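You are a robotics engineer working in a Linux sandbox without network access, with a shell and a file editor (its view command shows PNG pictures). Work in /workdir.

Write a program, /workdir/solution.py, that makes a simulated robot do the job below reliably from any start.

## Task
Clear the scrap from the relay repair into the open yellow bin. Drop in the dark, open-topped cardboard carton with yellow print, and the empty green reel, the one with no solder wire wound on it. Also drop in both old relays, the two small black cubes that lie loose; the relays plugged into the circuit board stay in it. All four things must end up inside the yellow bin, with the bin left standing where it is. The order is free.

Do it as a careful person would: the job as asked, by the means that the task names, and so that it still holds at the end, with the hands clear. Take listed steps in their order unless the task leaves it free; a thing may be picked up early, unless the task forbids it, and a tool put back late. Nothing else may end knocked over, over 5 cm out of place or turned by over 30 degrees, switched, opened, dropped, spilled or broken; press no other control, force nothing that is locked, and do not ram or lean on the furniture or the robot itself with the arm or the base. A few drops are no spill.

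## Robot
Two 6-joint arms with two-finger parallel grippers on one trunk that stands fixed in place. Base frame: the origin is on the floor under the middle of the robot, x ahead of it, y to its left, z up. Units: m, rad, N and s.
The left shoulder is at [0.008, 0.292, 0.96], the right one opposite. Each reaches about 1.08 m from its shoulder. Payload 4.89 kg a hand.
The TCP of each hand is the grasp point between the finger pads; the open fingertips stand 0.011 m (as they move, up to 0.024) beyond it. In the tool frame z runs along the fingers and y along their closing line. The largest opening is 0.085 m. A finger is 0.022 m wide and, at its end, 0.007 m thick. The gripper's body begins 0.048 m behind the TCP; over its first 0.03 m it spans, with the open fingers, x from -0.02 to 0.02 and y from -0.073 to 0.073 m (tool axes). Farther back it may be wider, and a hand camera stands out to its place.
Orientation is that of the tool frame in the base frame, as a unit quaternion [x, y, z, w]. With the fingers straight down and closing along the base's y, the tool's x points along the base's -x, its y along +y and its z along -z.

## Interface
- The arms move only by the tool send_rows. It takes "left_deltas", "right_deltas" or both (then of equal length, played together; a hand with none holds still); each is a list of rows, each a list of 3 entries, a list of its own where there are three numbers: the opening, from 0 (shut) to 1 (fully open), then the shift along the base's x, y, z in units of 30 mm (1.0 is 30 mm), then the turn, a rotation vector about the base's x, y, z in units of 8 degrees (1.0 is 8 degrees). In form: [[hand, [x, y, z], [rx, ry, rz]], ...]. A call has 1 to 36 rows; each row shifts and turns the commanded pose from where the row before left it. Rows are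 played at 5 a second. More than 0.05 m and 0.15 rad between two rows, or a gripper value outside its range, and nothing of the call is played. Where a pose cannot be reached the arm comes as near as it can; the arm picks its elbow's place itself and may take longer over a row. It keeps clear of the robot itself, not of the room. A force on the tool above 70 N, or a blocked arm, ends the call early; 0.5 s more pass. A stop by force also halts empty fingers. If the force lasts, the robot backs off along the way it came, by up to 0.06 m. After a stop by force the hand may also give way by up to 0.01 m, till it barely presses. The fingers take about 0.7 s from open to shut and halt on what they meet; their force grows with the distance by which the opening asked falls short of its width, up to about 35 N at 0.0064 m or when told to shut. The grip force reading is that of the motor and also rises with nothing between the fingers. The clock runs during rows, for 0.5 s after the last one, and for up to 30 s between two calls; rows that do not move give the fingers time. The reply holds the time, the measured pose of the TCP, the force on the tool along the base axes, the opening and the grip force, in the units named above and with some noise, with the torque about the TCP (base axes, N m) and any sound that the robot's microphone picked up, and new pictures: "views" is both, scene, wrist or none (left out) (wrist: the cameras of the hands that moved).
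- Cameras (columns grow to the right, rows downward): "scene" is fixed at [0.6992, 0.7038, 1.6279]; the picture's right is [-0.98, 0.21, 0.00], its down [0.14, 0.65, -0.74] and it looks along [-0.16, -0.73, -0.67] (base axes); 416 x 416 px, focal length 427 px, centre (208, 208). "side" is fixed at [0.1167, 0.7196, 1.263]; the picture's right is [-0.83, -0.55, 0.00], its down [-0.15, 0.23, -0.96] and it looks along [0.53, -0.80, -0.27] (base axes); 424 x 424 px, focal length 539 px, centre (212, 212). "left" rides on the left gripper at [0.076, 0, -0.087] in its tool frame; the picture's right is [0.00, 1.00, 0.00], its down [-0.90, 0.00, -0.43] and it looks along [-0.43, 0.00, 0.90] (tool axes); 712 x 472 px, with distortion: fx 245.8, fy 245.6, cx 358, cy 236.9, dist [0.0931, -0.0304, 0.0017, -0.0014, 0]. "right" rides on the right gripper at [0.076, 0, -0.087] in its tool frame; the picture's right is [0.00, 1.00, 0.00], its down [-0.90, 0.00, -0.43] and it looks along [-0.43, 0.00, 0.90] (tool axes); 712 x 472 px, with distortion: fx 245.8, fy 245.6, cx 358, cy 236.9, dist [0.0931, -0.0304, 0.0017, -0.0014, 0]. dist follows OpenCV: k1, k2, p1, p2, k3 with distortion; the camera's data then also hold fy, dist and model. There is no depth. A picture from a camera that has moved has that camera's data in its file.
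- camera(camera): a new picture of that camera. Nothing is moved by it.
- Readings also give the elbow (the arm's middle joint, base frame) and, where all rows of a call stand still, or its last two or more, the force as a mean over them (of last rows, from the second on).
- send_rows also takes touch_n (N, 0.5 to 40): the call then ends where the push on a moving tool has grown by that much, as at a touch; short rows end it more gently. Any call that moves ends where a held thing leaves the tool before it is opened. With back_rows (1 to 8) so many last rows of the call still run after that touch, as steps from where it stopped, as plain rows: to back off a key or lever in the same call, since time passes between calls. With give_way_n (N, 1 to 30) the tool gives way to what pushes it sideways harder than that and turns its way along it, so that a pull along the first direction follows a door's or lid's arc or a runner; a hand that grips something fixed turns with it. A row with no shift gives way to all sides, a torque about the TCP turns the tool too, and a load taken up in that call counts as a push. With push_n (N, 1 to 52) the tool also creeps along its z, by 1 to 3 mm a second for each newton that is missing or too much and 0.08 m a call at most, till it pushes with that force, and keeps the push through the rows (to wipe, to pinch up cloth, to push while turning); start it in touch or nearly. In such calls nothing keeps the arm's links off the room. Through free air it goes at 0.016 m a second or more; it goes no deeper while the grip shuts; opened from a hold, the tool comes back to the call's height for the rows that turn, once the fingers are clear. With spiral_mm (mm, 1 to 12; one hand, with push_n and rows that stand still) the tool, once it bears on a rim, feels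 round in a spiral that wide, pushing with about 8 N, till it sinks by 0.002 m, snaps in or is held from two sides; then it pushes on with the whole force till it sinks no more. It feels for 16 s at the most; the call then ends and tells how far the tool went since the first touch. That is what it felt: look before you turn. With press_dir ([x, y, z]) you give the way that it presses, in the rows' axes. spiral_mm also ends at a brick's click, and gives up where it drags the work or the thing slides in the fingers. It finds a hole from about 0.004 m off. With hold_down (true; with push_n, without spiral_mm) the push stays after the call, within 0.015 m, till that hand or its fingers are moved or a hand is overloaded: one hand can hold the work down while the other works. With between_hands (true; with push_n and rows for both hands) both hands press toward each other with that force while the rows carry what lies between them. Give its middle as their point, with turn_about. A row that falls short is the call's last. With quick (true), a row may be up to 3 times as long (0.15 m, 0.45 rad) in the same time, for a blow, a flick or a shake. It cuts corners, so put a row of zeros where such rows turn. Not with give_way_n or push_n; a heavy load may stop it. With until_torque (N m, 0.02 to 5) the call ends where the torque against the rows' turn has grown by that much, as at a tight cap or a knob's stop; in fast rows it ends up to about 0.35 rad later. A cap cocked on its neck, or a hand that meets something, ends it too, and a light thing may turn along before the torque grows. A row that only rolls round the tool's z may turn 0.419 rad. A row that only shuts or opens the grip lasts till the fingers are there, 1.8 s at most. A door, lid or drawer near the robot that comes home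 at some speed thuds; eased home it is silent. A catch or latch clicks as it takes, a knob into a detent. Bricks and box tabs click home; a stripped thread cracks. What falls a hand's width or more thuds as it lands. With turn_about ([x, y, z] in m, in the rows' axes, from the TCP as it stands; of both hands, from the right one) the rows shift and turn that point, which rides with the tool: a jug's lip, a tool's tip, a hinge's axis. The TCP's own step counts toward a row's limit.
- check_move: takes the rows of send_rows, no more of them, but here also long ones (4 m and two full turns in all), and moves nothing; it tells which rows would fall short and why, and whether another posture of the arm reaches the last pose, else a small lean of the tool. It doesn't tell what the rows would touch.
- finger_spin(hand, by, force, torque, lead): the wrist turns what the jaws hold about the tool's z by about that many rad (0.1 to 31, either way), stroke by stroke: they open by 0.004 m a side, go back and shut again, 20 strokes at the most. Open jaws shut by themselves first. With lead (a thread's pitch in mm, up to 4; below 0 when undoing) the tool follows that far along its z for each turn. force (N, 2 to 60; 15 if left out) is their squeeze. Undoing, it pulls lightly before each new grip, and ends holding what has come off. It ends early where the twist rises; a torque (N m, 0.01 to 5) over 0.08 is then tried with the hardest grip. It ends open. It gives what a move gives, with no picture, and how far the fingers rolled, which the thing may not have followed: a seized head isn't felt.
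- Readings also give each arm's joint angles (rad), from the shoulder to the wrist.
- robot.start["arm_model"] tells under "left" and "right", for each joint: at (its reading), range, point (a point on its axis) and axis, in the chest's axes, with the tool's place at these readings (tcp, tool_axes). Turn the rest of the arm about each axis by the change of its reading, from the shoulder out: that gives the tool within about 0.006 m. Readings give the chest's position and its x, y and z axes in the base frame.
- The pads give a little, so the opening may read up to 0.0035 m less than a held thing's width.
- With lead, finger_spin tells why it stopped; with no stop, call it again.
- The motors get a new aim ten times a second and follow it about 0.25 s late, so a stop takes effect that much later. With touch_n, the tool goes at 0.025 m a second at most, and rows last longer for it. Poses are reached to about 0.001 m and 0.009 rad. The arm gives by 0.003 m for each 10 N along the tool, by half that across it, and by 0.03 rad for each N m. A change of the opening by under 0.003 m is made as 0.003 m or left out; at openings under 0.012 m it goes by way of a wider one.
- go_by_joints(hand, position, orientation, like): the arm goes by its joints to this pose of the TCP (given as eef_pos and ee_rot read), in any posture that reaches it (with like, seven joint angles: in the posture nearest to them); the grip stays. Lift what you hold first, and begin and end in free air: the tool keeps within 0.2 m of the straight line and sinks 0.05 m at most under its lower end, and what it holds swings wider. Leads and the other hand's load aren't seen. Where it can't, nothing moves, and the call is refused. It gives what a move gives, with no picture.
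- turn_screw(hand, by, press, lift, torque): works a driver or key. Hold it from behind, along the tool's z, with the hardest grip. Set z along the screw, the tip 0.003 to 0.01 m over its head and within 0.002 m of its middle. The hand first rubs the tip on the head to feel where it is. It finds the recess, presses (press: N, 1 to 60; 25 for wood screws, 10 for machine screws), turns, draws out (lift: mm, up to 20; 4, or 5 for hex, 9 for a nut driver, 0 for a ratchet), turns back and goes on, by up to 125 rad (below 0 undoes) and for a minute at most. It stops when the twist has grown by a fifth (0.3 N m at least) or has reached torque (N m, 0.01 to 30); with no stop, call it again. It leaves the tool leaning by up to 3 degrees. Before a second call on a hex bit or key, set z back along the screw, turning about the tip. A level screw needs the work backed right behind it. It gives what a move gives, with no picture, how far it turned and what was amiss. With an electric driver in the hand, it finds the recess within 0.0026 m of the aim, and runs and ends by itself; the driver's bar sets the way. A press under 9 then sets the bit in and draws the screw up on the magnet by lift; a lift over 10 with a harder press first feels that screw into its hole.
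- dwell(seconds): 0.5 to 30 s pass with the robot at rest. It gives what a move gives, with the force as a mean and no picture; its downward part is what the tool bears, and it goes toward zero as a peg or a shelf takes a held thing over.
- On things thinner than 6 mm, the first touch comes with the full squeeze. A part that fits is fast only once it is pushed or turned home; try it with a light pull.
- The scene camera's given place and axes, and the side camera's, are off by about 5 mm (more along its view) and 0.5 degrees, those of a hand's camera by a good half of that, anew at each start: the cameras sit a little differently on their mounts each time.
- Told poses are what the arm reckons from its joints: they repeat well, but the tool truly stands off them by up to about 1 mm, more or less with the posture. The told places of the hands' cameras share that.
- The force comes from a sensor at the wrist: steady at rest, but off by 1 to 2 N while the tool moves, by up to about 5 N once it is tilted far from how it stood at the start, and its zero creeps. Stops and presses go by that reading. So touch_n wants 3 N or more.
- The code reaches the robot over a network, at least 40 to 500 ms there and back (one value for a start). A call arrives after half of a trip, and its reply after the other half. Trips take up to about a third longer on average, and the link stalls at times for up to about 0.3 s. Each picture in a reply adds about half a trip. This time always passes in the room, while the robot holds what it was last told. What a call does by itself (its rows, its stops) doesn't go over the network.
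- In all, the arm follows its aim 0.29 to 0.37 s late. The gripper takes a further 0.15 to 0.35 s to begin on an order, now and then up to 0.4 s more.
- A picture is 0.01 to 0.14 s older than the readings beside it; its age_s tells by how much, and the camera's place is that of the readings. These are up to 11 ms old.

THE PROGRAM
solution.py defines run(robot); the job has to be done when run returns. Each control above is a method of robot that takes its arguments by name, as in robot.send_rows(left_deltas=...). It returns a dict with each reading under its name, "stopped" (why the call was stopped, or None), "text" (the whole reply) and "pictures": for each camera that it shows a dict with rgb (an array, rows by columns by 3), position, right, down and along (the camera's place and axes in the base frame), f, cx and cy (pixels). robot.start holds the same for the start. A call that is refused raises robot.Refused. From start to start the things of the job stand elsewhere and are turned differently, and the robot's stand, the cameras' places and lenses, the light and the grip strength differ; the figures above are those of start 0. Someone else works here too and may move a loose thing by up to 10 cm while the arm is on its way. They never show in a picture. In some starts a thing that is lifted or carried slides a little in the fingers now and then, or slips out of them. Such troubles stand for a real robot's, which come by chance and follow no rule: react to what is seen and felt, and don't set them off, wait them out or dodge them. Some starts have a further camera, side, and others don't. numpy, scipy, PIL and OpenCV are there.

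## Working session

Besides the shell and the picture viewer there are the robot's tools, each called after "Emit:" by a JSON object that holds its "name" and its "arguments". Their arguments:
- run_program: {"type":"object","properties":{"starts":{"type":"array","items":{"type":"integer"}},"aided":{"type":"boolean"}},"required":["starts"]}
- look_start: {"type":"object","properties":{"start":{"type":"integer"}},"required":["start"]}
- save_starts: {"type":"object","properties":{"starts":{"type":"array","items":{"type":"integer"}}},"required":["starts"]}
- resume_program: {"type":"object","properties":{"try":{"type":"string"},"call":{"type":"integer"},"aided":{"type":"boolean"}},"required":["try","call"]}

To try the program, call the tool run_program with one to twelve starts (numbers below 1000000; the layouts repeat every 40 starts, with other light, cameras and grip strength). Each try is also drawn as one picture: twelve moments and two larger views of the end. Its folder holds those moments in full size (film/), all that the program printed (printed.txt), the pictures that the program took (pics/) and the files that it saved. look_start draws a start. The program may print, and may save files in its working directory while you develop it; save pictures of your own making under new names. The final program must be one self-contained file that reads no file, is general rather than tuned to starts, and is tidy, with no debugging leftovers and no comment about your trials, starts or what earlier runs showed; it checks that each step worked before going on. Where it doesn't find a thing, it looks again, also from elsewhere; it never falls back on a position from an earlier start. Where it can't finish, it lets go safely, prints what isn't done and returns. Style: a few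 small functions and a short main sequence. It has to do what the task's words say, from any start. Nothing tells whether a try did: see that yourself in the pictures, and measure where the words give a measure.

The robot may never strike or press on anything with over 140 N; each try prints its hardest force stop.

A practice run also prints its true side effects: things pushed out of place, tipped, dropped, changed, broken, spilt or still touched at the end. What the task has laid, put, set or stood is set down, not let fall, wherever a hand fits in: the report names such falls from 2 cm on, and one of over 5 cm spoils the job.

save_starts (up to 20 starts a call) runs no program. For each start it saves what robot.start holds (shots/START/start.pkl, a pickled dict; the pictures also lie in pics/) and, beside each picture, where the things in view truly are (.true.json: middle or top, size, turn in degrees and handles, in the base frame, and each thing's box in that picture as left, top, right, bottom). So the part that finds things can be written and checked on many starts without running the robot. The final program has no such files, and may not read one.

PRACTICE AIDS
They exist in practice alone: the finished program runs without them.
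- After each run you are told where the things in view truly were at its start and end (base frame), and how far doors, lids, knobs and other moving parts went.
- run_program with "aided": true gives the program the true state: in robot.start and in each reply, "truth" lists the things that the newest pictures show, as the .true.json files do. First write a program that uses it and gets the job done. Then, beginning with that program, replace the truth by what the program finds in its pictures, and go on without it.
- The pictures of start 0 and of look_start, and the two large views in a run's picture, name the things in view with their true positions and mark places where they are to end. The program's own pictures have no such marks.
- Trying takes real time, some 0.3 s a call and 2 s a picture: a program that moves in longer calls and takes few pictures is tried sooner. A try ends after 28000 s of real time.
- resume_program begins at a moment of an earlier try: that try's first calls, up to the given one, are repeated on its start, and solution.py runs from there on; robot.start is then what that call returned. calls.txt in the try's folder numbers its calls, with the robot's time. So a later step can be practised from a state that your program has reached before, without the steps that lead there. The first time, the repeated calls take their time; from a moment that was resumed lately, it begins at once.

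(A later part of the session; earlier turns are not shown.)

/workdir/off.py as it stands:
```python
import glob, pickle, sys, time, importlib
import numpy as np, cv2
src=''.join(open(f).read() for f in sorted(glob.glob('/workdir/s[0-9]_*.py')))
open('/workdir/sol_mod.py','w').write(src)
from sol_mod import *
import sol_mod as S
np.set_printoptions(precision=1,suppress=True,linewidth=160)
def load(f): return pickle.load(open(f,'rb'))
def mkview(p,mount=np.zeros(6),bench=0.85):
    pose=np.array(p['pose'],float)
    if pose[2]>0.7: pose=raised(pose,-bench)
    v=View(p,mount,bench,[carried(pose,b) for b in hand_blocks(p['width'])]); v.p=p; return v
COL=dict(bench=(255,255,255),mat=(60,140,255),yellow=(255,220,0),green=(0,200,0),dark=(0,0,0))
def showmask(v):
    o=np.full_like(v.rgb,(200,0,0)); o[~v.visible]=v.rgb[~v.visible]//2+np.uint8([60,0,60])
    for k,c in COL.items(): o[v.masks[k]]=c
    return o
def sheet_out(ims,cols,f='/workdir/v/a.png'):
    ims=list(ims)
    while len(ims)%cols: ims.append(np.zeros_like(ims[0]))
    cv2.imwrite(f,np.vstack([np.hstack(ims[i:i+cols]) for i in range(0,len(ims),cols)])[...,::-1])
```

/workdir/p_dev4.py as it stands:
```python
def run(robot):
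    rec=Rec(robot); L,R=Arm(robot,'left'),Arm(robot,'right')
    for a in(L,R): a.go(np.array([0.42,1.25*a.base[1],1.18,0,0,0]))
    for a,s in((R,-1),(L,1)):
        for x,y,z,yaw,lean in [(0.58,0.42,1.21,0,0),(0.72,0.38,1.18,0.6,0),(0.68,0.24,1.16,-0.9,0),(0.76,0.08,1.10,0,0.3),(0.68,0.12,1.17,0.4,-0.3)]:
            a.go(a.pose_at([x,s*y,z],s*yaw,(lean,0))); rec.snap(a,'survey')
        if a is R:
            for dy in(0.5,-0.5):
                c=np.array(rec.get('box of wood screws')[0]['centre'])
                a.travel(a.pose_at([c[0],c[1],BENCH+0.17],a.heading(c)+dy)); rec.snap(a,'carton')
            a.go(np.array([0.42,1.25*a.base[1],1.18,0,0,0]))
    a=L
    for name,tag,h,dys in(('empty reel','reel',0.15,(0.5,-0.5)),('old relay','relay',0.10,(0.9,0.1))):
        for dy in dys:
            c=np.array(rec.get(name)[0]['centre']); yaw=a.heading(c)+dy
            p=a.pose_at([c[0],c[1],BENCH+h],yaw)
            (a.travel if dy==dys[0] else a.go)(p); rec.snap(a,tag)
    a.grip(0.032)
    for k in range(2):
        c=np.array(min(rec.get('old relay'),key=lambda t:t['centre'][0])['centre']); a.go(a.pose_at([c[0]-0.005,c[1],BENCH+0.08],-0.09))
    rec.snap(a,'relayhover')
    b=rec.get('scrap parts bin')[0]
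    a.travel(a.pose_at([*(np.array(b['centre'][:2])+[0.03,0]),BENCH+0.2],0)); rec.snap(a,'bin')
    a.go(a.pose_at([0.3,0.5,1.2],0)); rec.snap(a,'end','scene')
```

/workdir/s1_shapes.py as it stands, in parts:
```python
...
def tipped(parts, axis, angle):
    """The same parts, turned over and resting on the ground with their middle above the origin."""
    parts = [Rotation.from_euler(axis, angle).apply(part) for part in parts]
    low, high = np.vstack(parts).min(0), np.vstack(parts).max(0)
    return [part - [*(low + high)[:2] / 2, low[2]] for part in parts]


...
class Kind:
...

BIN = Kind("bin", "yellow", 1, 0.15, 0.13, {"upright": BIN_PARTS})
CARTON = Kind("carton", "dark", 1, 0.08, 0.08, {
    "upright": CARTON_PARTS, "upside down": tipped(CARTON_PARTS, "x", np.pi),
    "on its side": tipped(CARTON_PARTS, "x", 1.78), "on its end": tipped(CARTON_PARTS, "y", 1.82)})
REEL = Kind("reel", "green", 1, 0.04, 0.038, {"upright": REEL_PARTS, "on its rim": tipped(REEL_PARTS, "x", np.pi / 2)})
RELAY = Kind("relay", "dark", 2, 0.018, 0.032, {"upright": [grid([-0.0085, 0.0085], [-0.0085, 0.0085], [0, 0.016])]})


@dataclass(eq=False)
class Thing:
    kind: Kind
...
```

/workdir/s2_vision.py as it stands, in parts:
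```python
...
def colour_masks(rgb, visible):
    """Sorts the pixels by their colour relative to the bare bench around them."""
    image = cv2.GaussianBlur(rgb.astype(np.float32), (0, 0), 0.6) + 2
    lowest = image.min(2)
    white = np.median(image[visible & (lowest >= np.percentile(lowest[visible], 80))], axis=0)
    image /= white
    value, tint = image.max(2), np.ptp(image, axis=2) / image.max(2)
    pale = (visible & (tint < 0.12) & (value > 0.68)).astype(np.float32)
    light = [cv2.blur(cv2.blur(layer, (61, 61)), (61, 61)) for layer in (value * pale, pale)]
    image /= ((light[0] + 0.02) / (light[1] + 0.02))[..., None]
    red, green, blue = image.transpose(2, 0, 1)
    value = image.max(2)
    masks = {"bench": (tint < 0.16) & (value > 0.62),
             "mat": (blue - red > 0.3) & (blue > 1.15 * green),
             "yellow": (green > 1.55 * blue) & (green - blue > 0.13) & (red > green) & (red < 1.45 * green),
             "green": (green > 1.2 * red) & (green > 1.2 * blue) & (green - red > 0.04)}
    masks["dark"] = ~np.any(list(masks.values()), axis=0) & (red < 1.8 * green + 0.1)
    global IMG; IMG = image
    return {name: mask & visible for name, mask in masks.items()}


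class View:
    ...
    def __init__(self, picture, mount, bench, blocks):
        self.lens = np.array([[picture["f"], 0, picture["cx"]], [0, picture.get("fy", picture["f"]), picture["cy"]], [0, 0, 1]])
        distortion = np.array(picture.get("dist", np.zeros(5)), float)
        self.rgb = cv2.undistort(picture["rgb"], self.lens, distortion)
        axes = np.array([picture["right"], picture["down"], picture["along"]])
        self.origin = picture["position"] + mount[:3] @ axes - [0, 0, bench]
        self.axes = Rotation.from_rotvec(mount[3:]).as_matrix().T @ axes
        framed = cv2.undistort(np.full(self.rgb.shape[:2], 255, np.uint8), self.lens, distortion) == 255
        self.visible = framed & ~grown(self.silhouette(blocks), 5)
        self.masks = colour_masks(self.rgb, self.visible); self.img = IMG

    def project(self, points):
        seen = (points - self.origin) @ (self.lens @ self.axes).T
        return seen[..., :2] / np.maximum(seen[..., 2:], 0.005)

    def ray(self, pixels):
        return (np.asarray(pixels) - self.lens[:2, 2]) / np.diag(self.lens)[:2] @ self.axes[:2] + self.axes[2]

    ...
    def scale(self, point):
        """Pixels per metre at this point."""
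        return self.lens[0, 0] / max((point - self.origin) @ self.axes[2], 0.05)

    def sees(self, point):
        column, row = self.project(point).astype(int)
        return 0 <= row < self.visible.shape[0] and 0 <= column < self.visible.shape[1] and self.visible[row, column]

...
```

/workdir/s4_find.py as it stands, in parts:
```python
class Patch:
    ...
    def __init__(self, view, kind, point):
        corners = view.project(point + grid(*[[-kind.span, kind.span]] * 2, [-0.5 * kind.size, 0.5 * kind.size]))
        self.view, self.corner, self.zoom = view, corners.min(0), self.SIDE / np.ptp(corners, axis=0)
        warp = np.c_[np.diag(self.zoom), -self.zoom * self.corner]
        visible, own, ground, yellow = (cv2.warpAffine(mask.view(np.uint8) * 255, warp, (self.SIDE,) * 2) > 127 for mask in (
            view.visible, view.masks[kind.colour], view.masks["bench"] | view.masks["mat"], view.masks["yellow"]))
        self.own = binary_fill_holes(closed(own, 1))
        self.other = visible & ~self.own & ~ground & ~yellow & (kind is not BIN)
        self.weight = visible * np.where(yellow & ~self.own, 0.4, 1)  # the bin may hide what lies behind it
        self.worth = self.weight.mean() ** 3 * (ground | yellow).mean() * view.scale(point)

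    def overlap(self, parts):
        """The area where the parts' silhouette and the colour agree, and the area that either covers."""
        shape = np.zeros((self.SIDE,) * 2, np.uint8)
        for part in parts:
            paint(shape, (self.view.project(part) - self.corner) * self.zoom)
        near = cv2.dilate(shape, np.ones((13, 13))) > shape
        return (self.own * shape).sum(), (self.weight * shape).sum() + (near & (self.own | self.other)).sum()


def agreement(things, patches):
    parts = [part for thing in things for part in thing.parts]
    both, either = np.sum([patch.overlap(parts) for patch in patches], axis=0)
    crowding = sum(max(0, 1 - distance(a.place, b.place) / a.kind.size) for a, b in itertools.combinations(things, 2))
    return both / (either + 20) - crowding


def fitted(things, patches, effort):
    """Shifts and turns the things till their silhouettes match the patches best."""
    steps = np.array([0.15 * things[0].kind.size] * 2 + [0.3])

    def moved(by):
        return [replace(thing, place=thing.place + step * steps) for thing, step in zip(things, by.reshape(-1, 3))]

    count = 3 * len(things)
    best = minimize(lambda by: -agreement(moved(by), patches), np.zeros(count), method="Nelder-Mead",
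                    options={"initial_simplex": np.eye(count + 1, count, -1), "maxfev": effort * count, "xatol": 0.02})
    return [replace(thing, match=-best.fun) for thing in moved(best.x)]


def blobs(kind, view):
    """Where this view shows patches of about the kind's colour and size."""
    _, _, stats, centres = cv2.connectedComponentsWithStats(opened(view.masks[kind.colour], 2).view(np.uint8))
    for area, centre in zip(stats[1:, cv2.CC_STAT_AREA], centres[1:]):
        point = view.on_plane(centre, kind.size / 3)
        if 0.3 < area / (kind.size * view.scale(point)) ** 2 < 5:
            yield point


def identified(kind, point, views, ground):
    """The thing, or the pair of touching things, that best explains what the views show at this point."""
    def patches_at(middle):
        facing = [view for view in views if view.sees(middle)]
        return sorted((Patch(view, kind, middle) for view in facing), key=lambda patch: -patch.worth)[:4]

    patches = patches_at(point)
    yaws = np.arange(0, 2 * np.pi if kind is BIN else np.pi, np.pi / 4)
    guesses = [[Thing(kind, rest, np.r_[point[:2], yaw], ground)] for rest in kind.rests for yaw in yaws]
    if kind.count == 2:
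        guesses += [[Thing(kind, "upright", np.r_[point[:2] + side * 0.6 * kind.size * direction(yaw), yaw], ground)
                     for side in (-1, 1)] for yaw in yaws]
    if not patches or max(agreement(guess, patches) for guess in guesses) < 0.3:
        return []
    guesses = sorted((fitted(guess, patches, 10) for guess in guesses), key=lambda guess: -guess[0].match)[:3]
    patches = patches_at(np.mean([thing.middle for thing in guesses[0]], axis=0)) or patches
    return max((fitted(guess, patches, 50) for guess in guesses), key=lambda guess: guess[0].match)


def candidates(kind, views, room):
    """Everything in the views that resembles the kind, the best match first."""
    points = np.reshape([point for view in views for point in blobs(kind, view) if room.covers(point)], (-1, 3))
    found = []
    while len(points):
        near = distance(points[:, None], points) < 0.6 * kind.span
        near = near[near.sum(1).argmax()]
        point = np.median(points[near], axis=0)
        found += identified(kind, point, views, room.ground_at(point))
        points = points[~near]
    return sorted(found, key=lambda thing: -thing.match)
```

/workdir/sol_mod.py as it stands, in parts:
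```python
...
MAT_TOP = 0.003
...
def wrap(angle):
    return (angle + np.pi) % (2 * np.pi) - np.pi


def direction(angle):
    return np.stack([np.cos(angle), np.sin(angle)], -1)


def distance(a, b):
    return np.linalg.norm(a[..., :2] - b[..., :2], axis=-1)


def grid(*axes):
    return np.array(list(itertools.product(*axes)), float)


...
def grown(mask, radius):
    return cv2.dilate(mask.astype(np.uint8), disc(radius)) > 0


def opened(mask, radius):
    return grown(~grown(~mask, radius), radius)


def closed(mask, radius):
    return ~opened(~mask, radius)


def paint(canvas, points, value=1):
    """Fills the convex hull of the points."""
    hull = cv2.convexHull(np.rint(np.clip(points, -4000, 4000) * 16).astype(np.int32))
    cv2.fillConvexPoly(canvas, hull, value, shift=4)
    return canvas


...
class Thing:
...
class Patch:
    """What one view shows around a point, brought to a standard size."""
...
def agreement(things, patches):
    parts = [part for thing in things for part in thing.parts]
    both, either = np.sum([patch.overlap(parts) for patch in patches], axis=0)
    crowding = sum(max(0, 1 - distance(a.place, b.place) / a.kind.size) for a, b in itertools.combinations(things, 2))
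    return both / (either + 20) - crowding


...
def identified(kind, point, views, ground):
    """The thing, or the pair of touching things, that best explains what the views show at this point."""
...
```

```bash
cd /workdir && python - <<'E'
s=open('s2_vision.py').read()
s=s.replace('''    global IMG; IMG = image
''','''    masks["black"] = masks["dark"] & (value < 0.53) & (red - blue < 0.18)
''')
s=s.replace("; self.img = IMG","")
s=s.replace('''    def sees(self, point):''','''    def ignore_floor(self, edge):
        """Blanks the dark floor that shows in front of the bench."""
        rays = self.ray(np.indices(self.visible.shape).transpose(1, 2, 0)[..., ::-1])
        floor = self.masks["dark"] & (rays[..., 0] * self.origin[2] < rays[..., 2] * (self.origin[0] - edge))
        self.visible &= ~floor
        self.masks = {name: mask & ~floor for name, mask in self.masks.items()}

    def sees(self, point):''')
open('s2_vision.py','w').write(s)
s=open('s1_shapes.py').read()
s=s.replace('Kind("relay", "dark"','Kind("relay", "black"')
open('s1_shapes.py','w').write(s)
s=open('s4_find.py').read()
a=s.index("        visible, own, ground, yellow"); b=s.index("    def overlap")
s=s[:a]+'''        masks = {name: cv2.warpAffine(mask.view(np.uint8) * 255, warp, (self.SIDE,) * 2) > 127
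                 for name, mask in {**view.masks, "visible": view.visible}.items()}
        self.own = binary_fill_holes(closed(masks[kind.colour], 1))
        self.crowd = self.own | (masks["black"] | masks["green"]) & (kind is not BIN)
        self.weight = masks["visible"] * np.where(masks["yellow"] & ~self.own, 0.4, 1)  # the bin may hide what lies behind it
        self.worth = self.weight.mean() ** 3 * (1 - self.crowd.mean()) * view.scale(point)

'''+s[b:]
s=s.replace("(near & (self.own | self.other)).sum()","(near & self.crowd).sum()")
s=s.replace("return sorted(found, key=lambda thing: -thing.match)","return sorted(found, key=lambda thing: -thing.match * room.isolation(thing) ** 0.5)")
open('s4_find.py','w').write(s)
E
cat > s5_room.py <<'E'


# ---------------------------------------------------------------- the room over the bench

class Room:
    """A height map of the bench: space is free where some view has seen the bench or its mat through it."""
    CORNER, CELL, SHAPE = np.array([0.2, -0.8]), 0.0025, (640, 400)
    LEVELS = np.array([0.003, 0.01, 0.02, 0.03, 0.04, 0.05, 0.065, 0.08, 0.1, 0.13])

    def __init__(self):
        self.free = {colour: np.zeros((len(self.LEVELS) - 1, *self.SHAPE), bool) for colour in ("bench", "mat")}
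        self.things = []

    def cell(self, points):
        return (points[..., :2] - self.CORNER) / self.CELL

    def at(self, layer, points):
        cells = np.clip(np.rint(self.cell(points)).astype(int), 0, np.array(self.SHAPE[::-1]) - 1)
        return layer[cells[..., 1], cells[..., 0]]

    def footprint(self, points, margin=0.0):
        return grown(paint(np.zeros(self.SHAPE, np.uint8), self.cell(points)), margin / self.CELL)

    def covers(self, point):
        return self.edge < point[0] < self.edge + 0.55 and abs(point[1]) < 0.72

    def take_in(self, views):
        for view, (colour, layers) in itertools.product(views, self.free.items()):
            mask = (~grown(~closed(view.masks[colour], 1), 1)).view(np.uint8)
            for layer, level in zip(layers, self.LEVELS):
                plane = np.c_[np.eye(3)[:, :2] * self.CELL, [*self.CORNER, level] - view.origin]
                layer |= cv2.warpPerspective(mask, view.lens @ view.axes @ plane, self.SHAPE[::-1], flags=cv2.WARP_INVERSE_MAP) > 0
        outlines = cv2.findContours(closed(self.free["mat"][0], 4).view(np.uint8), cv2.RETR_EXTERNAL, cv2.CHAIN_APPROX_SIMPLE)[0]
        self.mat = paint(np.zeros(self.SHAPE, np.uint8), max(outlines, key=cv2.contourArea, default=np.zeros((1, 1, 2)))[:, 0]) > 0
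        free = self.free["mat"] | (self.free["bench"] & grown(~self.mat, 2))
        free[0] = closed(free[0], 1) | (grown(self.mat, 3) & grown(~self.mat, 3) & closed(free[0], 3))
        front = int(np.median(opened(free[0], 8)[self.SHAPE[0] // 5:-self.SHAPE[0] // 5].argmax(1)))
        self.edge = self.CORNER[0] + front * self.CELL
        free[..., :front + 3] = True
        self.clutter = np.r_[0, self.LEVELS[1:]][np.cumprod(~free, axis=0).sum(0)].astype(np.float32)
        for view in views:
            view.ignore_floor(self.edge + 0.004)

    def isolation(self, thing):
        """The share of free bench around the thing."""
        points = np.vstack(thing.parts)
        ring = self.footprint(points, 0.018) & ~self.footprint(points, 0.008)
        return np.mean(self.clutter[ring] == 0)

    def ground_at(self, point):
        return MAT_TOP * self.at(self.mat, point)
E
cat > t.py <<'E'
from off import *
cal=load('calib.pkl')
NAMES={'bin':'scrap parts bin','carton':'box of wood screws','reel':'empty reel','relay':'old relay'}
ims=[]
def show(k,c,truth,room,n):
    tt=[t for t in truth if t['name']==NAMES[k.name]]
    out=[]
    for th in c[:n]:
        t=min(tt,key=lambda t:distance(np.array(t['centre']),th.place)); e=th.place[:2]-t['centre'][:2]
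        out.append(f"{th.match:.2f}/{room.isolation(th):.2f} "+(f"OK {th.rest[:7]*(th.rest!='upright')} {e*1000} {np.degrees(wrap(th.place[2]-np.radians(t['yaw']*(k is not RELAY)))):.0f}" if np.linalg.norm(e)<0.02 else f"({th.place[0]:.2f},{th.place[1]:.2f})"))
    return ' | '.join(out)
if __name__=='__main__':
  for d in sorted(glob.glob('runs/007*')):
    m,b=cal[d]
    get=lambda pat:[mkview(p,m[int(p['cam']=='right')],b) for p in map(load,sorted(glob.glob(d+'/snap*'+pat+'.pkl')))]
    vs=get('survey')
    truth=load(glob.glob(d+'/snap_017*')[0])['truth']
    room=Room(); t0=time.time()
    room.take_in(vs); print(d,'carve',round(time.time()-t0,1),'edge',room.edge)
    for k in (CARTON,REEL,RELAY):
        t0=time.time(); c=candidates(k,vs,room)
        print('  ',k.name,round(time.time()-t0,1),len(c),show(k,c,truth,room,k.count+2))
        cv=get(k.name); room.take_in(cv); c=candidates(k,cv,room)
        print('      close',show(k,c,truth,room,k.count+1))
E
python t.py
```

```text
runs/007_start114 carve 0.4 edge 0.55
   carton 2.2 12 0.93/1.00 OK  [ 0.6 -0.3] -178 | 0.75/0.77 (1.01,0.43) | 0.73/0.68 (0.98,-0.62)
      close 0.93/1.00 OK  [0.9 0.1] -180 | 0.82/0.67 (1.01,-0.50)
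   reel 0.4 2 0.91/1.00 OK  [0.3 0.3] 117 | 0.44/0.59 (0.99,0.18)
      close 0.84/1.00 OK  [ 0.1 -1.2] 143
   relay 4.7 32 0.80/0.93 OK  [-3.3 -2.2] 60 | 0.80/0.87 OK  [0.5 0.7] -5 | 0.65/0.84 (0.97,-0.11) | 0.74/0.57 (1.06,-0.24)
      close 0.84/0.92 OK  [-2.4 -2.8] 71 | 0.84/0.88 OK  [0.7 1. ] 81 | 0.67/0.88 (0.97,-0.11)
runs/007_start41 carve 0.3 edge 0.4525
   carton 1.9 12 0.95/1.00 OK  [ 0.6 -1.9] 180 | 0.77/0.84 (0.91,0.43) | 0.82/0.38 (0.87,0.66)
      close 0.95/1.00 OK  [ 1.3 -2.4] -1 | 0.89/0.54 (0.81,0.10)
   reel 0.5 2 0.92/1.00 OK  [ 0.4 -0.5] 83 | 0.48/0.61 (0.90,0.18)
      close 0.92/1.00 OK  [0.4 0.3] 93 | 0.45/0.68 (0.93,0.18)
   relay 5.3 37 0.77/0.91 OK  [-1.5 -1.3] -32 | 0.77/0.87 OK  [2.1 1.4] 3 | 0.70/0.90 (0.87,-0.11) | 0.62/0.74 (0.81,-0.36)
      close 0.80/0.93 OK  [-1.6 -0.9] -17 | 0.80/0.88 OK  [2.2 3.5] -6 | 0.75/0.94 (0.87,-0.11)
runs/007_start44 carve 0.4 edge 0.4525
   carton 4.0 11 0.89/1.00 OK  [-1.1 -0.9] 180 | 0.89/1.00 OK  [-0.2 -1. ] 180 | 0.77/0.83 (0.91,0.43)
      close 0.92/1.00 OK  [ 0.9 -0. ] -179 | 0.80/0.35 (0.80,0.07)
   reel 0.5 2 0.93/1.00 OK  [-0.  -0.1] -122 | 0.48/0.63 (0.89,0.18)
      close 0.94/1.00 OK  [0.2 0. ] -123
   relay 4.8 36 0.78/0.93 OK  [-2.7 -1.7] 52 | 0.78/0.88 OK  [1.2 2.4] -12 | 0.70/0.95 (0.87,-0.11) | 0.68/0.64 (0.77,-0.01)
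      close 0.81/0.93 OK  [-2.3 -1.2] 164 | 0.81/0.89 OK  [1.3 2.2] 170 | 0.75/0.95 (0.87,-0.11)
runs/007_start46 carve 0.2 edge 0.55
   carton 2.4 13 0.93/1.00 OK  [-0.  1.] 1 | 0.76/0.82 (1.01,0.53) | 0.77/0.76 (0.99,-0.53)
      close 0.89/1.00 OK  [1.1 0.9] -0 | 0.87/0.53 (0.89,0.12)
   reel 0.4 2 0.94/1.00 OK  [-1.4  0.7] 128 | 0.41/0.54 (0.99,0.28)
      close 0.93/1.00 OK  [-1.7  1.1] 133
   relay 2.6 20 0.78/0.92 OK  [-3.6 -0.2] -19 | 0.78/0.89 OK  [0.4 3.8] -5 | 0.65/0.90 (0.97,-0.01) | 0.65/0.64 (0.87,0.09)
      close 0.84/0.93 OK  [-4.3  0.4] 77 | 0.84/0.89 OK  [-0.7  3.5] 85 | 0.87/0.66 (1.08,-0.48)
runs/007_start49 carve 0.3 edge 0.4525
   carton 3.6 12 0.91/1.00 OK  [-1.2 -0.9] -179 | 0.75/0.81 (0.91,0.53) | 0.67/0.65 (0.89,-0.51)
      close 0.91/1.00 OK  [ 0.9 -0.3] 178 | 0.67/1.00 (0.78,-0.51)
   reel 0.5 2 0.90/1.00 OK  [-0.5  0.2] 135 | 0.47/0.58 (0.89,0.28)
      close 0.94/1.00 OK  [0.2 1.6] 145 | 0.43/0.40 (0.78,0.13)
   relay 3.6 27 0.76/0.94 OK  [-2.9 -0.7] 156 | 0.76/0.92 OK  [1.2 3.6] 169 | 0.68/0.83 (0.87,-0.01) | 0.60/0.76 (0.80,0.59)
      close 0.81/0.93 OK  [-2.8  1.2] 77 | 0.81/0.92 OK  [0.7 3.7] 80 | 0.75/0.87 (0.87,-0.01)
runs/007_start56 carve 0.3 edge 0.4525
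   carton 1.8 10 0.93/1.00 OK  [ 0.5 -1.3] 180 | 0.76/0.83 (0.91,0.43) | 0.71/0.56 (0.80,0.04)
      close 0.95/1.00 OK  [ 2.4 -0.9] 0 | 0.72/0.45 (0.82,0.00)
   reel 0.5 2 0.92/1.00 OK  [0.3 0.8] -85 | 0.49/0.63 (0.89,0.18)
      close 0.93/1.00 OK  [0.1 1. ] -92
   relay 11.9 35 0.76/0.91 OK  [-2.7 -0.9] 52 | 0.76/0.90 OK  [1.  2.4] 86 | 0.69/0.87 (0.87,-0.11) | 0.67/0.64 (0.77,-0.01)
      close 0.78/0.92 OK  [-2.3  0.3] -16 | 0.78/0.89 OK  [1.2 4.3] -5 | 0.74/0.88 (0.87,-0.10)
runs/007_start62 carve 0.4 edge 0.55
   carton 4.3 13 0.91/1.00 OK  [ 1.1 -2.9] 180 | 0.75/0.81 (1.01,0.53) | 0.76/0.76 (0.99,-0.53)
      close 0.89/1.00 OK  [ 0.2 -1.7] 179 | 0.87/0.50 (1.03,-0.40)
   reel 0.7 2 0.92/1.00 OK  [-0.7 -1.1] 13 | 0.40/0.57 (0.99,0.28)
      close 0.92/1.00 OK  [ 0.  -1.2] 35
   relay 6.9 33 0.76/0.94 OK  [-3.8 -2.5] 159 | 0.76/0.90 OK  [0.3 2.2] 171 | 0.67/0.83 (0.92,-0.23) | 0.63/0.91 (0.97,-0.01)
      close 0.82/0.93 OK  [-2.2 -2.2] 167 | 0.82/0.90 OK  [1.4 1. ] 173 | 0.94/0.56 (1.08,-0.48)
runs/007_start73 carve 0.3 edge 0.5025
   carton 2.7 12 0.90/1.00 OK  [-1.   0.3] -178 | 0.74/0.82 (0.96,0.53) | 0.73/0.76 (0.94,-0.53)
      close 0.90/1.00 OK  [ 1.5 -0.6] 178 | 0.82/0.56 (0.84,0.13)
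   reel 0.5 2 0.90/1.00 OK  [-0.3  0.4] 99 | 0.44/0.54 (0.94,0.28)
      close 0.92/1.00 OK  [-1.1 -0.9] 116
   relay 3.8 27 0.76/0.93 OK  [-3.8 -0.6] 140 | 0.76/0.91 OK  [0.2 2.7] 170 | 0.67/0.83 (0.92,-0.01) | 0.72/0.70 (0.85,0.58)
      close 0.77/0.93 OK  [-3.4 -0.2] -8 | 0.77/0.91 OK  [0.1 3. ] -6 | 0.75/0.89 (0.92,-0.01)
runs/007_start78 carve 0.3 edge 0.4525
   carton 3.0 12 0.95/0.92 OK  [-0.9 -2.3] 179 | 0.78/0.83 (0.91,0.43) | 0.77/0.84 (0.91,0.43)
      close 0.91/1.00 OK  [ 2.6 -3.7] 179 | 0.53/1.00 (0.79,-0.59)
   reel 0.9 2 0.92/1.00 OK  [-0.6 -1.2] -27 | 0.47/0.62 (0.89,0.18)
      close 0.93/1.00 OK  [0.1 1.4] -39
   relay 8.0 46 0.77/0.92 OK  [-2.7 -2.3] 142 | 0.77/0.88 OK  [1.2 1.8] 167 | 0.68/0.91 (0.87,-0.11) | 0.62/0.88 (0.82,-0.33)
      close 0.78/0.92 OK  [-2.  -1.1] 72 | 0.74/1.00 (0.98,-0.30) | 0.78/0.87 OK  [1. 3.] 73
runs/007_start99 carve 0.3 edge 0.455
   carton 1.7 10 0.89/1.00 OK  [-0.3 -1.2] -179 | 0.75/0.83 (0.91,0.48) | 0.75/0.69 (0.89,-0.57)
      close 0.90/1.00 OK  [ 2.7 -0.8] 179 | 0.79/0.33 (0.81,0.12)
   reel 1.0 3 0.93/1.00 OK  [0.4 0.2] 104 | 0.65/0.85 (1.00,0.60) | 0.45/0.62 (0.89,0.23)
      close 0.92/1.00 OK  [0.9 1.3] 113
   relay 6.5 32 0.76/0.88 OK  [-2.3 -0.5] 140 | 0.76/0.87 OK  [1.6 2.2] 179 | 0.69/0.84 (0.87,-0.06) | 0.60/0.75 (0.81,-0.31)
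      close 0.79/0.90 (0.82,-0.28) | 0.77/0.91 OK  [-2.9  1.6] 76 | 0.77/0.88 OK  [1.  4.6] 76
```

```bash
cd /workdir && cat > t2.py <<'E'
from off import *
cal=load('calib.pkl')
ims=[]
def draw(things,views,k,z=200):
    mid=np.mean([t.middle for t in things],0)
    row=[]
    for v in views:
        p=Patch(v,k,mid); f=z/96
        im=cv2.warpAffine(p.view.rgb,np.c_[np.diag(p.zoom*f),-p.zoom*f*p.corner],(z,z),flags=cv2.INTER_CUBIC)
        sh=np.zeros((z,z),np.uint8)
        for t in things:
            for part in t.parts: paint(sh,(p.view.project(part)-p.corner)*p.zoom*f)
        own=cv2.resize(p.own.view(np.uint8),(z,z),interpolation=0)>0
        im[grown(own,1)&~own]=(255,255,0)
        im[grown(sh,1)&(sh==0)]=(255,0,255); row.append(im)
    cv2.putText(row[0],f'{things[0].match:.2f} {things[0].rest}',(2,12),0,0.45,(255,0,0),1)
    return row
if __name__=='__main__':
  for d in ['runs/007_start56','runs/007_start46','runs/007_start73','runs/007_start99']:
    m,b=cal[d]
    get=lambda pat:[mkview(p,m[int(p['cam']=='right')],b) for p in map(load,sorted(glob.glob(d+'/snap*'+pat+'.pkl')))]
    truth=load(glob.glob(d+'/snap_017*')[0])['truth']
    A=np.array(min([t for t in truth if t['name']=='old relay'],key=lambda t:t['centre'][0])['centre'])-[0,0,b]
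    cv=get('relay')+get('relayhover')+get('010_left_survey')
    for off in ([0.011,0,0],[0.076,-0.057,0]):
        th=identified(RELAY,A+off,cv[:2],0.003); ims+=draw(th,cv,RELAY)
  sheet_out(ims,8)
E
python t2.py
```

```text
(no output)
```

View /workdir/v/a.png

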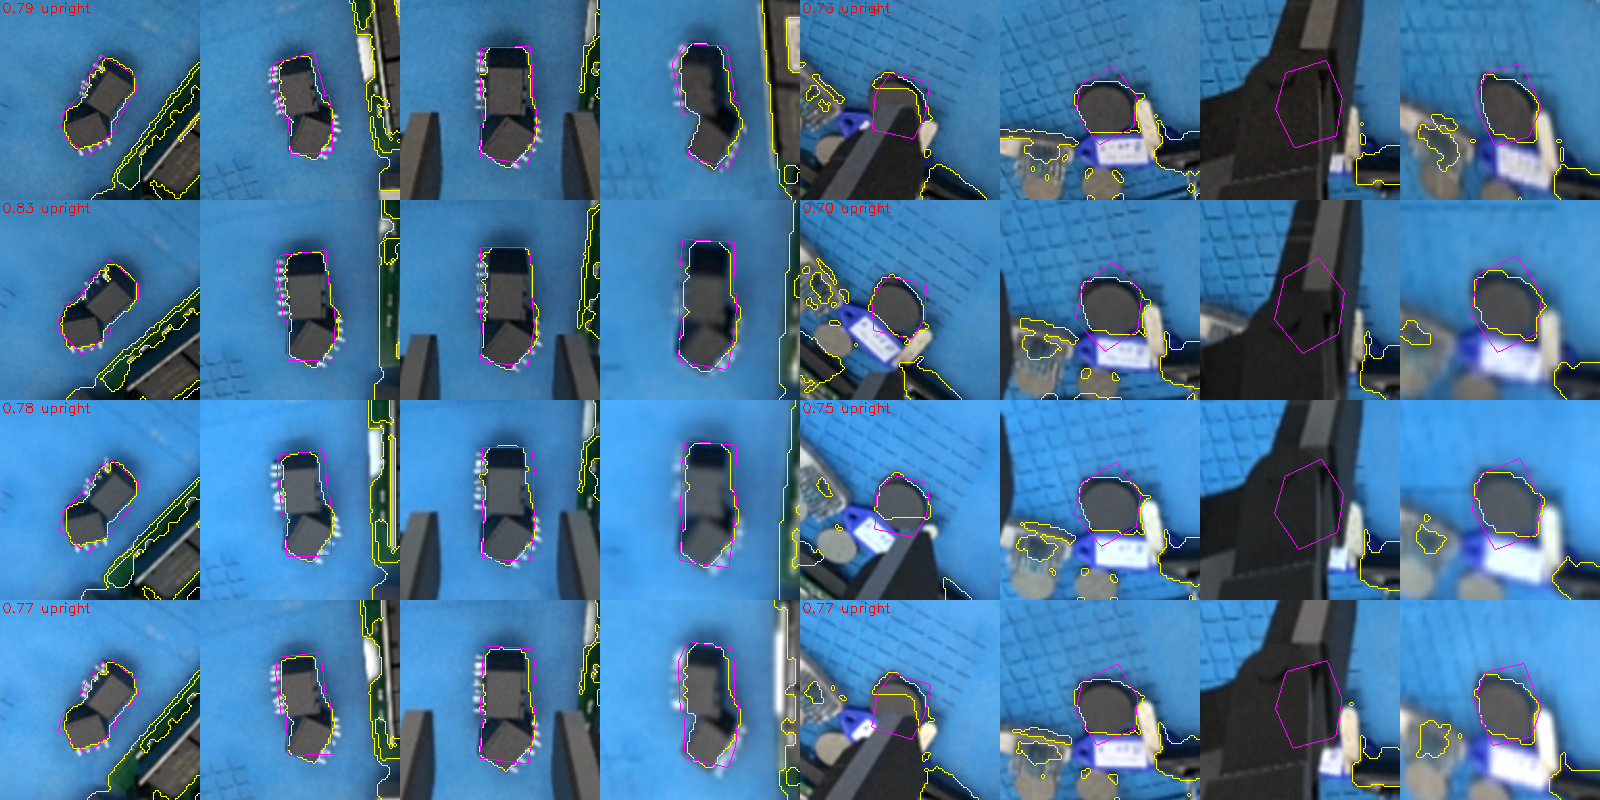

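```bash
cd /workdir && cat > t3.py <<'E'
from t2 import *
for d in sorted(glob.glob('runs/007*'))[:8]:
    m,b=cal[d]
    get=lambda pat:[mkview(p,m[int(p['cam']=='right')],b) for p in map(load,sorted(glob.glob(d+'/snap*'+pat+'.pkl')))]
    truth=load(glob.glob(d+'/snap_017*')[0])['truth']
    A=np.array(min([t for t in truth if t['name']=='old relay'],key=lambda t:t['centre'][0])['centre'])-[0,0,b]
    cv=get('relay')+get('relayhover')+get('010_left_survey')+get('003_right_survey')+get('011_left_survey')
    pa=[Patch(v,RELAY,A+[0.011,0,0]) for v in cv if v.sees(A)]
    def mk(x):
        out=[]
        for i in range(2):
            dd=x[6+3*i:9+3*i]/1000
            k=Kind('r','black',2,0.012,0.032,{'u':[grid([-dd[0]/2,dd[0]/2],[-dd[1]/2,dd[1]/2],[0,dd[2]])]})
            out.append(Thing(k,'u',np.r_[A[:2]+x[3*i:3*i+2]/1000,x[3*i+2]/10],0.003))
        return out
    x=np.array([0,2,-0.9,21,0,8.7,15,12,15,15,12,15.])
    for it in range(3):
        r=minimize(lambda x:-agreement(mk(x),pa),x,method='Nelder-Mead',options=dict(initial_simplex=x+1.5*np.eye(13,12,-1),maxfev=700)); x=r.x
    print(d,round(-r.fun,3),x, np.degrees(x[[2,5]]/10))
E
python t3.py
```

```text
runs/007_start114 0.887 [-0.3  1.4 -0.2 19.6 -0.1  8.7 14.9 13.4 16.8 12.8 16.5 16.1] [-1.1 49.8]
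runs/007_start41 0.871 [ 1.7  2.2 -1.3 20.5  1.3  9.6 16.1 13.3 15.7 12.3 16.3 17.4] [-7.5 55.2]
runs/007_start44 0.898 [ 0.8  2.3 -1.  19.8  1.4  9.3 16.1 13.3 15.8 11.8 16.6 17.5] [-5.7 53.6]
runs/007_start46 0.913 [-0.4  2.9 -1.4 19.1  2.1  9.5 17.4 13.7 13.9 12.5 16.4 15.2] [-7.8 54.2]
runs/007_start49 0.9 [ 0.9  3.8 -1.2 19.9  2.5  9.4 16.  13.4 12.4 12.5 16.7 15.2] [-6.9 54.1]
runs/007_start56 0.879 [ 1.   2.9 -1.6 20.   2.1  8.5 16.9 12.9 15.  12.4 15.7 15.8] [-9.3 48.6]
runs/007_start62 0.912 [ 0.2  1.2 -1.3 19.9  0.1  8.6 15.2 13.6 16.4 12.1 15.9 16.3] [-7.4 49.1]
runs/007_start73 0.93 [-0.1  2.4 -0.6 19.1  1.2  9.1 16.3 13.1 15.1 11.6 15.3 15.9] [-3.2 52. ]
```

```bash
cd /workdir && python - <<'E'
s=open('s1_shapes.py').read()
a=s.index('RELAY = Kind'); b=s.index('@dataclass(eq=False)\nclass Thing')
s=s[:a]+'''RELAY = Kind("relay", "black", 2, 0.017, 0.032, {"upright": RELAY_PARTS, "flat": tipped(RELAY_PARTS, "x", np.pi / 2)})


'''+s[b:]
s=s.replace('''
BIN = Kind(''','''RELAY_PARTS = [grid([-0.008, 0.008], [-0.0064, 0.0064], [0, 0.0156])]

BIN = Kind(''')
open('s1_shapes.py','w').write(s)
s=open('s4_find.py').read()
a=s.index("def agreement"); b=s.index("def blobs")
s=s[:a]+'''def agreement(things, patches):
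    parts = [part for thing in things for part in thing.parts]
    both, either = np.sum([patch.overlap(parts) for patch in patches], axis=0)
    crowding = sum(max(0, 1 - distance(a.place, b.place) / a.kind.size) for a, b in itertools.combinations(things, 2))
    return both / (either + 20) - crowding - 0.01 * sum(thing.rest != "upright" for thing in things)


def fitted(things, patches):
    """Shifts, turns and tips the things, in ever finer steps, till their silhouettes match the patches best."""
    kind, things = things[0].kind, list(things)
    sweep = np.arange(0, 2 * np.pi if kind is BIN else np.pi, np.pi / 10)
    for step, index in itertools.product((1, 1, 0.5, 0.5, 0.25, 0.12, 0.06, 0.03), range(len(things))):
        shifts = grid([0, -1, 1], [0, -1, 1], [0]) * 0.2 * kind.size * step
        turns = grid([0], [0], sweep if step >= 0.5 else np.array([0, -0.6, 0.6]) * step)
        for moves, rests in ((shifts, [things[index].rest]), (turns, kind.rests if step >= 0.12 else [things[index].rest])):
            options = [replace(things[index], rest=rest, place=things[index].place + move) for rest in rests for move in moves]
            things[index] = max(options, key=lambda option: agreement([*things[:index], option, *things[index + 1:]], patches))
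    return [replace(thing, match=agreement(things, patches)) for thing in things]


'''+s[b:]
a=s.index("def identified"); b=s.index("def candidates")
s=s[:a]+'''def identified(kind, point, views, ground):
    """The thing, or the pair of touching things, that best explains what the views show at this point."""
    patches = sorted((Patch(view, kind, point) for view in views if view.sees(point)), key=lambda patch: -patch.worth)[:4]
    guess = Thing(kind, "upright", np.r_[point[:2], 0], ground)
    if not patches or agreement([guess], patches) < 0.2:
        return []
    fits = [fitted([guess], patches)]
    if kind.count == 2 and 0.4 < fits[0][0].match < 0.8:
        for apart in direction(np.arange(3) * np.pi / 3) * 0.6 * kind.size:
            fits.append(fitted([replace(guess, place=np.r_[point[:2] + side * apart, 0]) for side in (-1, 1)], patches))
    return max(fits, key=lambda fit: fit[0].match)


'''+s[b:]
open('s4_find.py','w').write(s)
E
sed -i 's/for k in (CARTON,REEL,RELAY)/for k in (BIN,CARTON,REEL,RELAY)/' t.py; python t.py
```

```text
runs/007_start114 carve 0.3 edge 0.55
   bin 0.2 1 0.66/0.69 (0.73,0.20)
      close 0.70/0.61 (0.73,0.19)
   carton 1.2 14 0.93/1.00 OK  [0.8 0.1] 0 | 0.74/0.79 (1.01,0.43) | 0.79/0.55 (0.90,0.03)
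      close 0.92/1.00 OK  [1. 0.] -2 | 0.75/0.66 (0.89,-0.00)
   reel 0.5 3 0.91/1.00 OK  [0.  0.1] 173 | 0.44/0.60 (0.99,0.18) | 0.30/0.42 (0.87,0.02)
      close 0.84/1.00 OK  [ 0. -1.] 119
   relay 10.5 29 0.90/0.90 OK  [-2.7 -1.5] 143 | 0.90/0.86 OK  [0.5 1.9] -4 | 0.69/0.83 (0.97,-0.11) | 0.58/0.88 (1.01,-0.06)
      close 0.92/0.88 OK  [-1.4 -2.6] -36 | 0.92/0.87 OK  [0.1 0.7] -3 | 0.73/0.89 (0.97,-0.11)
runs/007_start41 carve 0.3 edge 0.4525
   bin 0.1 1 0.94/1.00 OK  [-0.2  2.3] -90
      close 0.97/0.99 OK  [-0.5  1.4] -90
   carton 0.8 14 0.95/1.00 OK  [ 0.7 -1.8] 180 | 0.73/0.69 (1.01,0.43) | 0.82/0.46 (0.88,0.66)
      close 0.93/1.00 OK  [ 1.1 -1.9] 180 | 0.89/0.49 (0.81,0.10)
   reel 0.2 2 0.92/1.00 OK  [ 0.3 -0.5] 66 | 0.47/0.62 (0.90,0.18)
      close 0.93/1.00 OK  [0.5 0. ] 95 | 0.44/0.66 (0.93,0.18)
   relay 7.4 42 0.87/0.88 OK  [-1.  -0.8] 135 | 0.87/0.86 OK  [1.9 1.7] 172 | 0.70/0.90 (0.87,-0.11) | 0.76/0.60 (0.77,0.70)
      close 0.88/0.91 OK  [-0.9 -0.7] 144 | 0.88/0.86 OK  [1.5 2.5] 176 | 0.74/0.93 (0.87,-0.11)
runs/007_start44 carve 0.3 edge 0.4525
   bin 0.2 1 0.93/0.99 OK  [-5.1 -0.8] -91
      close 0.98/1.00 OK  [-3.8 -0.1] -90
   carton 2.2 13 0.89/1.00 OK  [-0.4  0.3] 180 | 0.89/1.00 OK  [-1.6 -1.1] -179 | 0.78/0.83 (0.91,0.43)
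      close 0.54/0.80 (0.60,-0.20) | 0.41/0.95 (0.82,-0.35)
   reel 0.5 2 0.93/1.00 OK  [-0.5 -0. ] -91 | 0.47/0.62 (0.90,0.18)
      close 0.94/1.00 OK  [0.  0.2] -77 | 0.24/0.56 (0.76,0.02)
   relay 16.8 43 0.89/0.91 OK  [-2.  -0.9] 144 | 0.89/0.87 OK  [0.7 1.9] -9 | 0.71/0.94 (0.87,-0.11) | 0.58/0.94 (0.90,-0.06)
      close 0.89/0.91 OK  [-1.6 -0.9] 144 | 0.89/0.88 OK  [0.9 2. ] 176 | 0.78/0.97 (0.87,-0.11)
runs/007_start46 carve 0.3 edge 0.55
   bin 0.2 1 0.96/0.65 OK  [-3.5  2.1] -90
      close 0.96/0.65 OK  [-3.4  1.5] -90
   carton 2.6 15 0.93/1.00 OK  [-0.5  0.7] -179 | 0.77/0.77 (0.99,-0.53) | 0.82/0.43 (0.99,-0.58)
      close 0.88/1.00 OK  [1.7 1.2] -179 | 0.69/0.78 (1.06,-0.11)
   reel 0.6 3 0.94/1.00 OK  [-1.2  0.8] 153 | 0.39/0.51 (0.99,0.27) | 0.27/0.44 (0.87,0.12)
      close 0.93/1.00 OK  [-1.6  1. ] 147 | 0.30/0.31 (0.88,0.12)
   relay 7.8 27 0.89/0.92 OK  [-3.3 -0.2] 146 | 0.89/0.89 OK  [0.3 2.8] -3 | 0.68/0.88 (0.97,-0.01) | 0.53/0.93 (1.01,0.04)
      close 0.91/0.92 OK  [-3.2  0.2] -36 | 0.91/0.88 OK  [-1.3  3.3] -9 | 0.84/0.70 (1.08,-0.48)
runs/007_start49 carve 0.4 edge 0.4525
   bin 0.1 1 0.88/0.65 OK  [-6.5  2.4] 90
      close 0.96/0.71 OK  [0.5 2.7] -90
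   carton 1.3 12 0.91/1.00 OK  [-0.6 -0. ] -179 | 0.75/0.81 (0.92,0.53) | 0.67/0.68 (0.90,-0.52)
      close 0.91/1.00 OK  [-0.9 -1.1] -178 | 0.65/1.00 (0.77,-0.49)
   reel 0.3 2 0.91/1.00 OK  [-0.6  0.8] 123 | 0.45/0.56 (0.89,0.28)
      close 0.94/1.00 OK  [0.2 1.8] 163 | 0.42/0.28 (0.79,0.13)
   relay 7.7 29 0.90/0.94 OK  [-2.5  0.1] 144 | 0.90/0.90 OK  [0.8 3.1] 176 | 0.72/0.91 (0.87,-0.01) | 0.55/1.00 (0.91,0.04)
      close 0.92/0.94 OK  [-2.2  0.8] 146 | 0.92/0.90 OK  [0.5 4.1] -9 | 0.72/1.00 (0.87,-0.19)
runs/007_start56 carve 0.4 edge 0.4525
   bin 0.2 1 0.84/0.94 OK  [ 5.3 12.7] 89
      close 0.96/0.99 OK  [-0.7  1.2] -90
   carton 1.4 12 0.93/1.00 OK  [-0.4 -1.5] 1 | 0.72/0.66 (0.99,0.43) | 0.84/0.39 (0.87,0.66)
      close 0.94/1.00 OK  [ 1.9 -1.7] -1 | 0.70/0.43 (0.81,0.01)
   reel 0.4 2 0.91/1.00 OK  [0.5 0.8] -63 | 0.48/0.63 (0.89,0.18)
      close 0.93/1.00 OK  [-0.1  1.2] -27 | 0.27/0.51 (0.76,0.03)
   relay 11.5 39 0.85/0.90 OK  [-2.2 -0.3] 135 | 0.85/0.89 OK  [1.1 2.2] -7 | 0.69/0.87 (0.87,-0.11) | 0.64/0.75 (0.81,-0.37)
      close 0.92/0.92 OK  [-2.3  0.1] 144 | 0.92/0.88 OK  [0.2 3. ] 171 | 0.80/0.80 (0.81,-0.41)
runs/007_start62 carve 0.4 edge 0.55
   bin 0.1 1 0.93/0.92 OK  [-4.  -1.2] -90
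      close 0.97/0.92 OK  [-4.8 -0.5] -89
   carton 1.6 15 0.90/1.00 OK  [ 0.8 -2.3] -180 | 0.75/0.83 (1.01,0.53) | 0.76/0.76 (0.99,-0.53)
      close 0.89/1.00 OK  [-1.2 -2.4] -180 | 0.86/0.72 (1.02,-0.40)
   reel 0.4 3 0.92/1.00 OK  [-0.3 -0.8] 30 | 0.39/0.52 (0.99,0.27) | 0.27/0.43 (0.87,0.12)
      close 0.92/1.00 OK  [-0.1 -1.2] 30
   relay 9.1 33 0.88/0.93 OK  [-2.2 -1.6] 144 | 0.88/0.89 OK  [1.  1.4] 174 | 0.68/0.91 (0.97,-0.01) | 0.70/0.83 (0.92,-0.23)
      close 0.91/0.91 OK  [-2.  -2.2] 144 | 0.91/0.89 OK  [0.1 1.2] -9 | 0.73/0.91 (0.97,-0.01)
runs/007_start73 carve 0.4 edge 0.5025
   bin 0.2 1 0.88/0.67 OK  [7.9 2.6] 91
      close 0.90/0.62 OK  [11.7  4.9] 92
   carton 2.5 14 0.90/1.00 OK  [-0.2 -0.1] -178 | 0.74/0.82 (0.96,0.53) | 0.72/0.76 (0.94,-0.53)
      close 0.57/0.84 (0.75,-0.06) | 0.67/0.61 (0.98,-0.04)
   reel 0.4 2 0.90/1.00 OK  [-0.3  0.4] 90 | 0.44/0.55 (0.94,0.28)
      close 0.93/1.00 OK  [-1.2 -0.7] 137
   relay 10.6 31 0.88/0.94 OK  [-3.6 -0.3] 144 | 0.88/0.90 OK  [0.2 2.7] 176 | 0.69/0.87 (0.92,-0.01) | 0.60/1.00 (0.91,-0.23)
      close 0.93/0.94 OK  [-3.2 -0.9] -34 | 0.93/0.90 OK  [-0.2  2.2] 176 | 0.75/0.89 (0.92,-0.01)
runs/007_start78 carve 0.4 edge 0.4525
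   bin 0.2 1 0.92/0.90 OK  [-0.4 -0.1] -89
      close 0.95/0.90 OK  [ 0.7 -0.3] -90
   carton 2.2 14 0.94/0.93 OK  [-1.1 -2.7] 179 | 0.78/0.84 (0.91,0.43) | 0.76/0.83 (0.91,0.43)
      close 0.90/1.00 OK  [ 2.9 -2.5] -180 | 0.56/1.00 (0.79,-0.59)
   reel 0.6 3 0.92/1.00 OK  [-0.7 -1.1] -28 | 0.47/0.60 (0.90,0.18) | 0.22/0.43 (0.77,0.02)
      close 0.92/1.00 OK  [0.1 1.6] -5 | 0.32/0.51 (0.76,0.02)
   relay 16.8 51 0.84/0.89 OK  [-1.8 -1.4] -45 | 0.84/0.86 OK  [1.1 1.1] 171 | 0.67/0.88 (0.87,-0.11) | 0.58/0.91 (0.91,-0.07)
      close 0.89/0.90 OK  [-1.8 -1.1] -42 | 0.89/0.87 OK  [0.6 2.3] 171 | 0.71/1.00 (0.97,-0.30)
runs/007_start99 carve 0.4 edge 0.455
   bin 0.2 1 0.90/0.99 OK  [-1.   1.4] -91
      close 0.92/0.84 OK  [-11.6 -15.4] 90
   carton 1.2 11 0.89/1.00 OK  [ 0.7 -0.3] -2 | 0.75/0.83 (0.91,0.48) | 0.67/0.73 (0.89,-0.58)
      close 0.91/1.00 OK  [2.3 0.7] 180 | 0.82/0.34 (0.81,0.12)
   reel 0.5 3 0.93/1.00 OK  [0.5 0.2] 114 | 0.65/0.85 (1.00,0.60) | 0.44/0.58 (0.89,0.23)
      close 0.93/1.00 OK  [0.6 1.3] 158
   relay 8.7 38 0.86/0.88 OK  [-0.9  0. ] 142 | 0.86/0.85 OK  [2.  3.6] -9 | 0.68/0.87 (0.87,-0.06) | 0.58/0.88 (0.91,-0.01)
      close 0.92/0.89 OK  [-2.1  1.6] 146 | 0.92/0.86 OK  [0.6 5. ] 176 | 0.79/0.88 (0.82,-0.29)
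```

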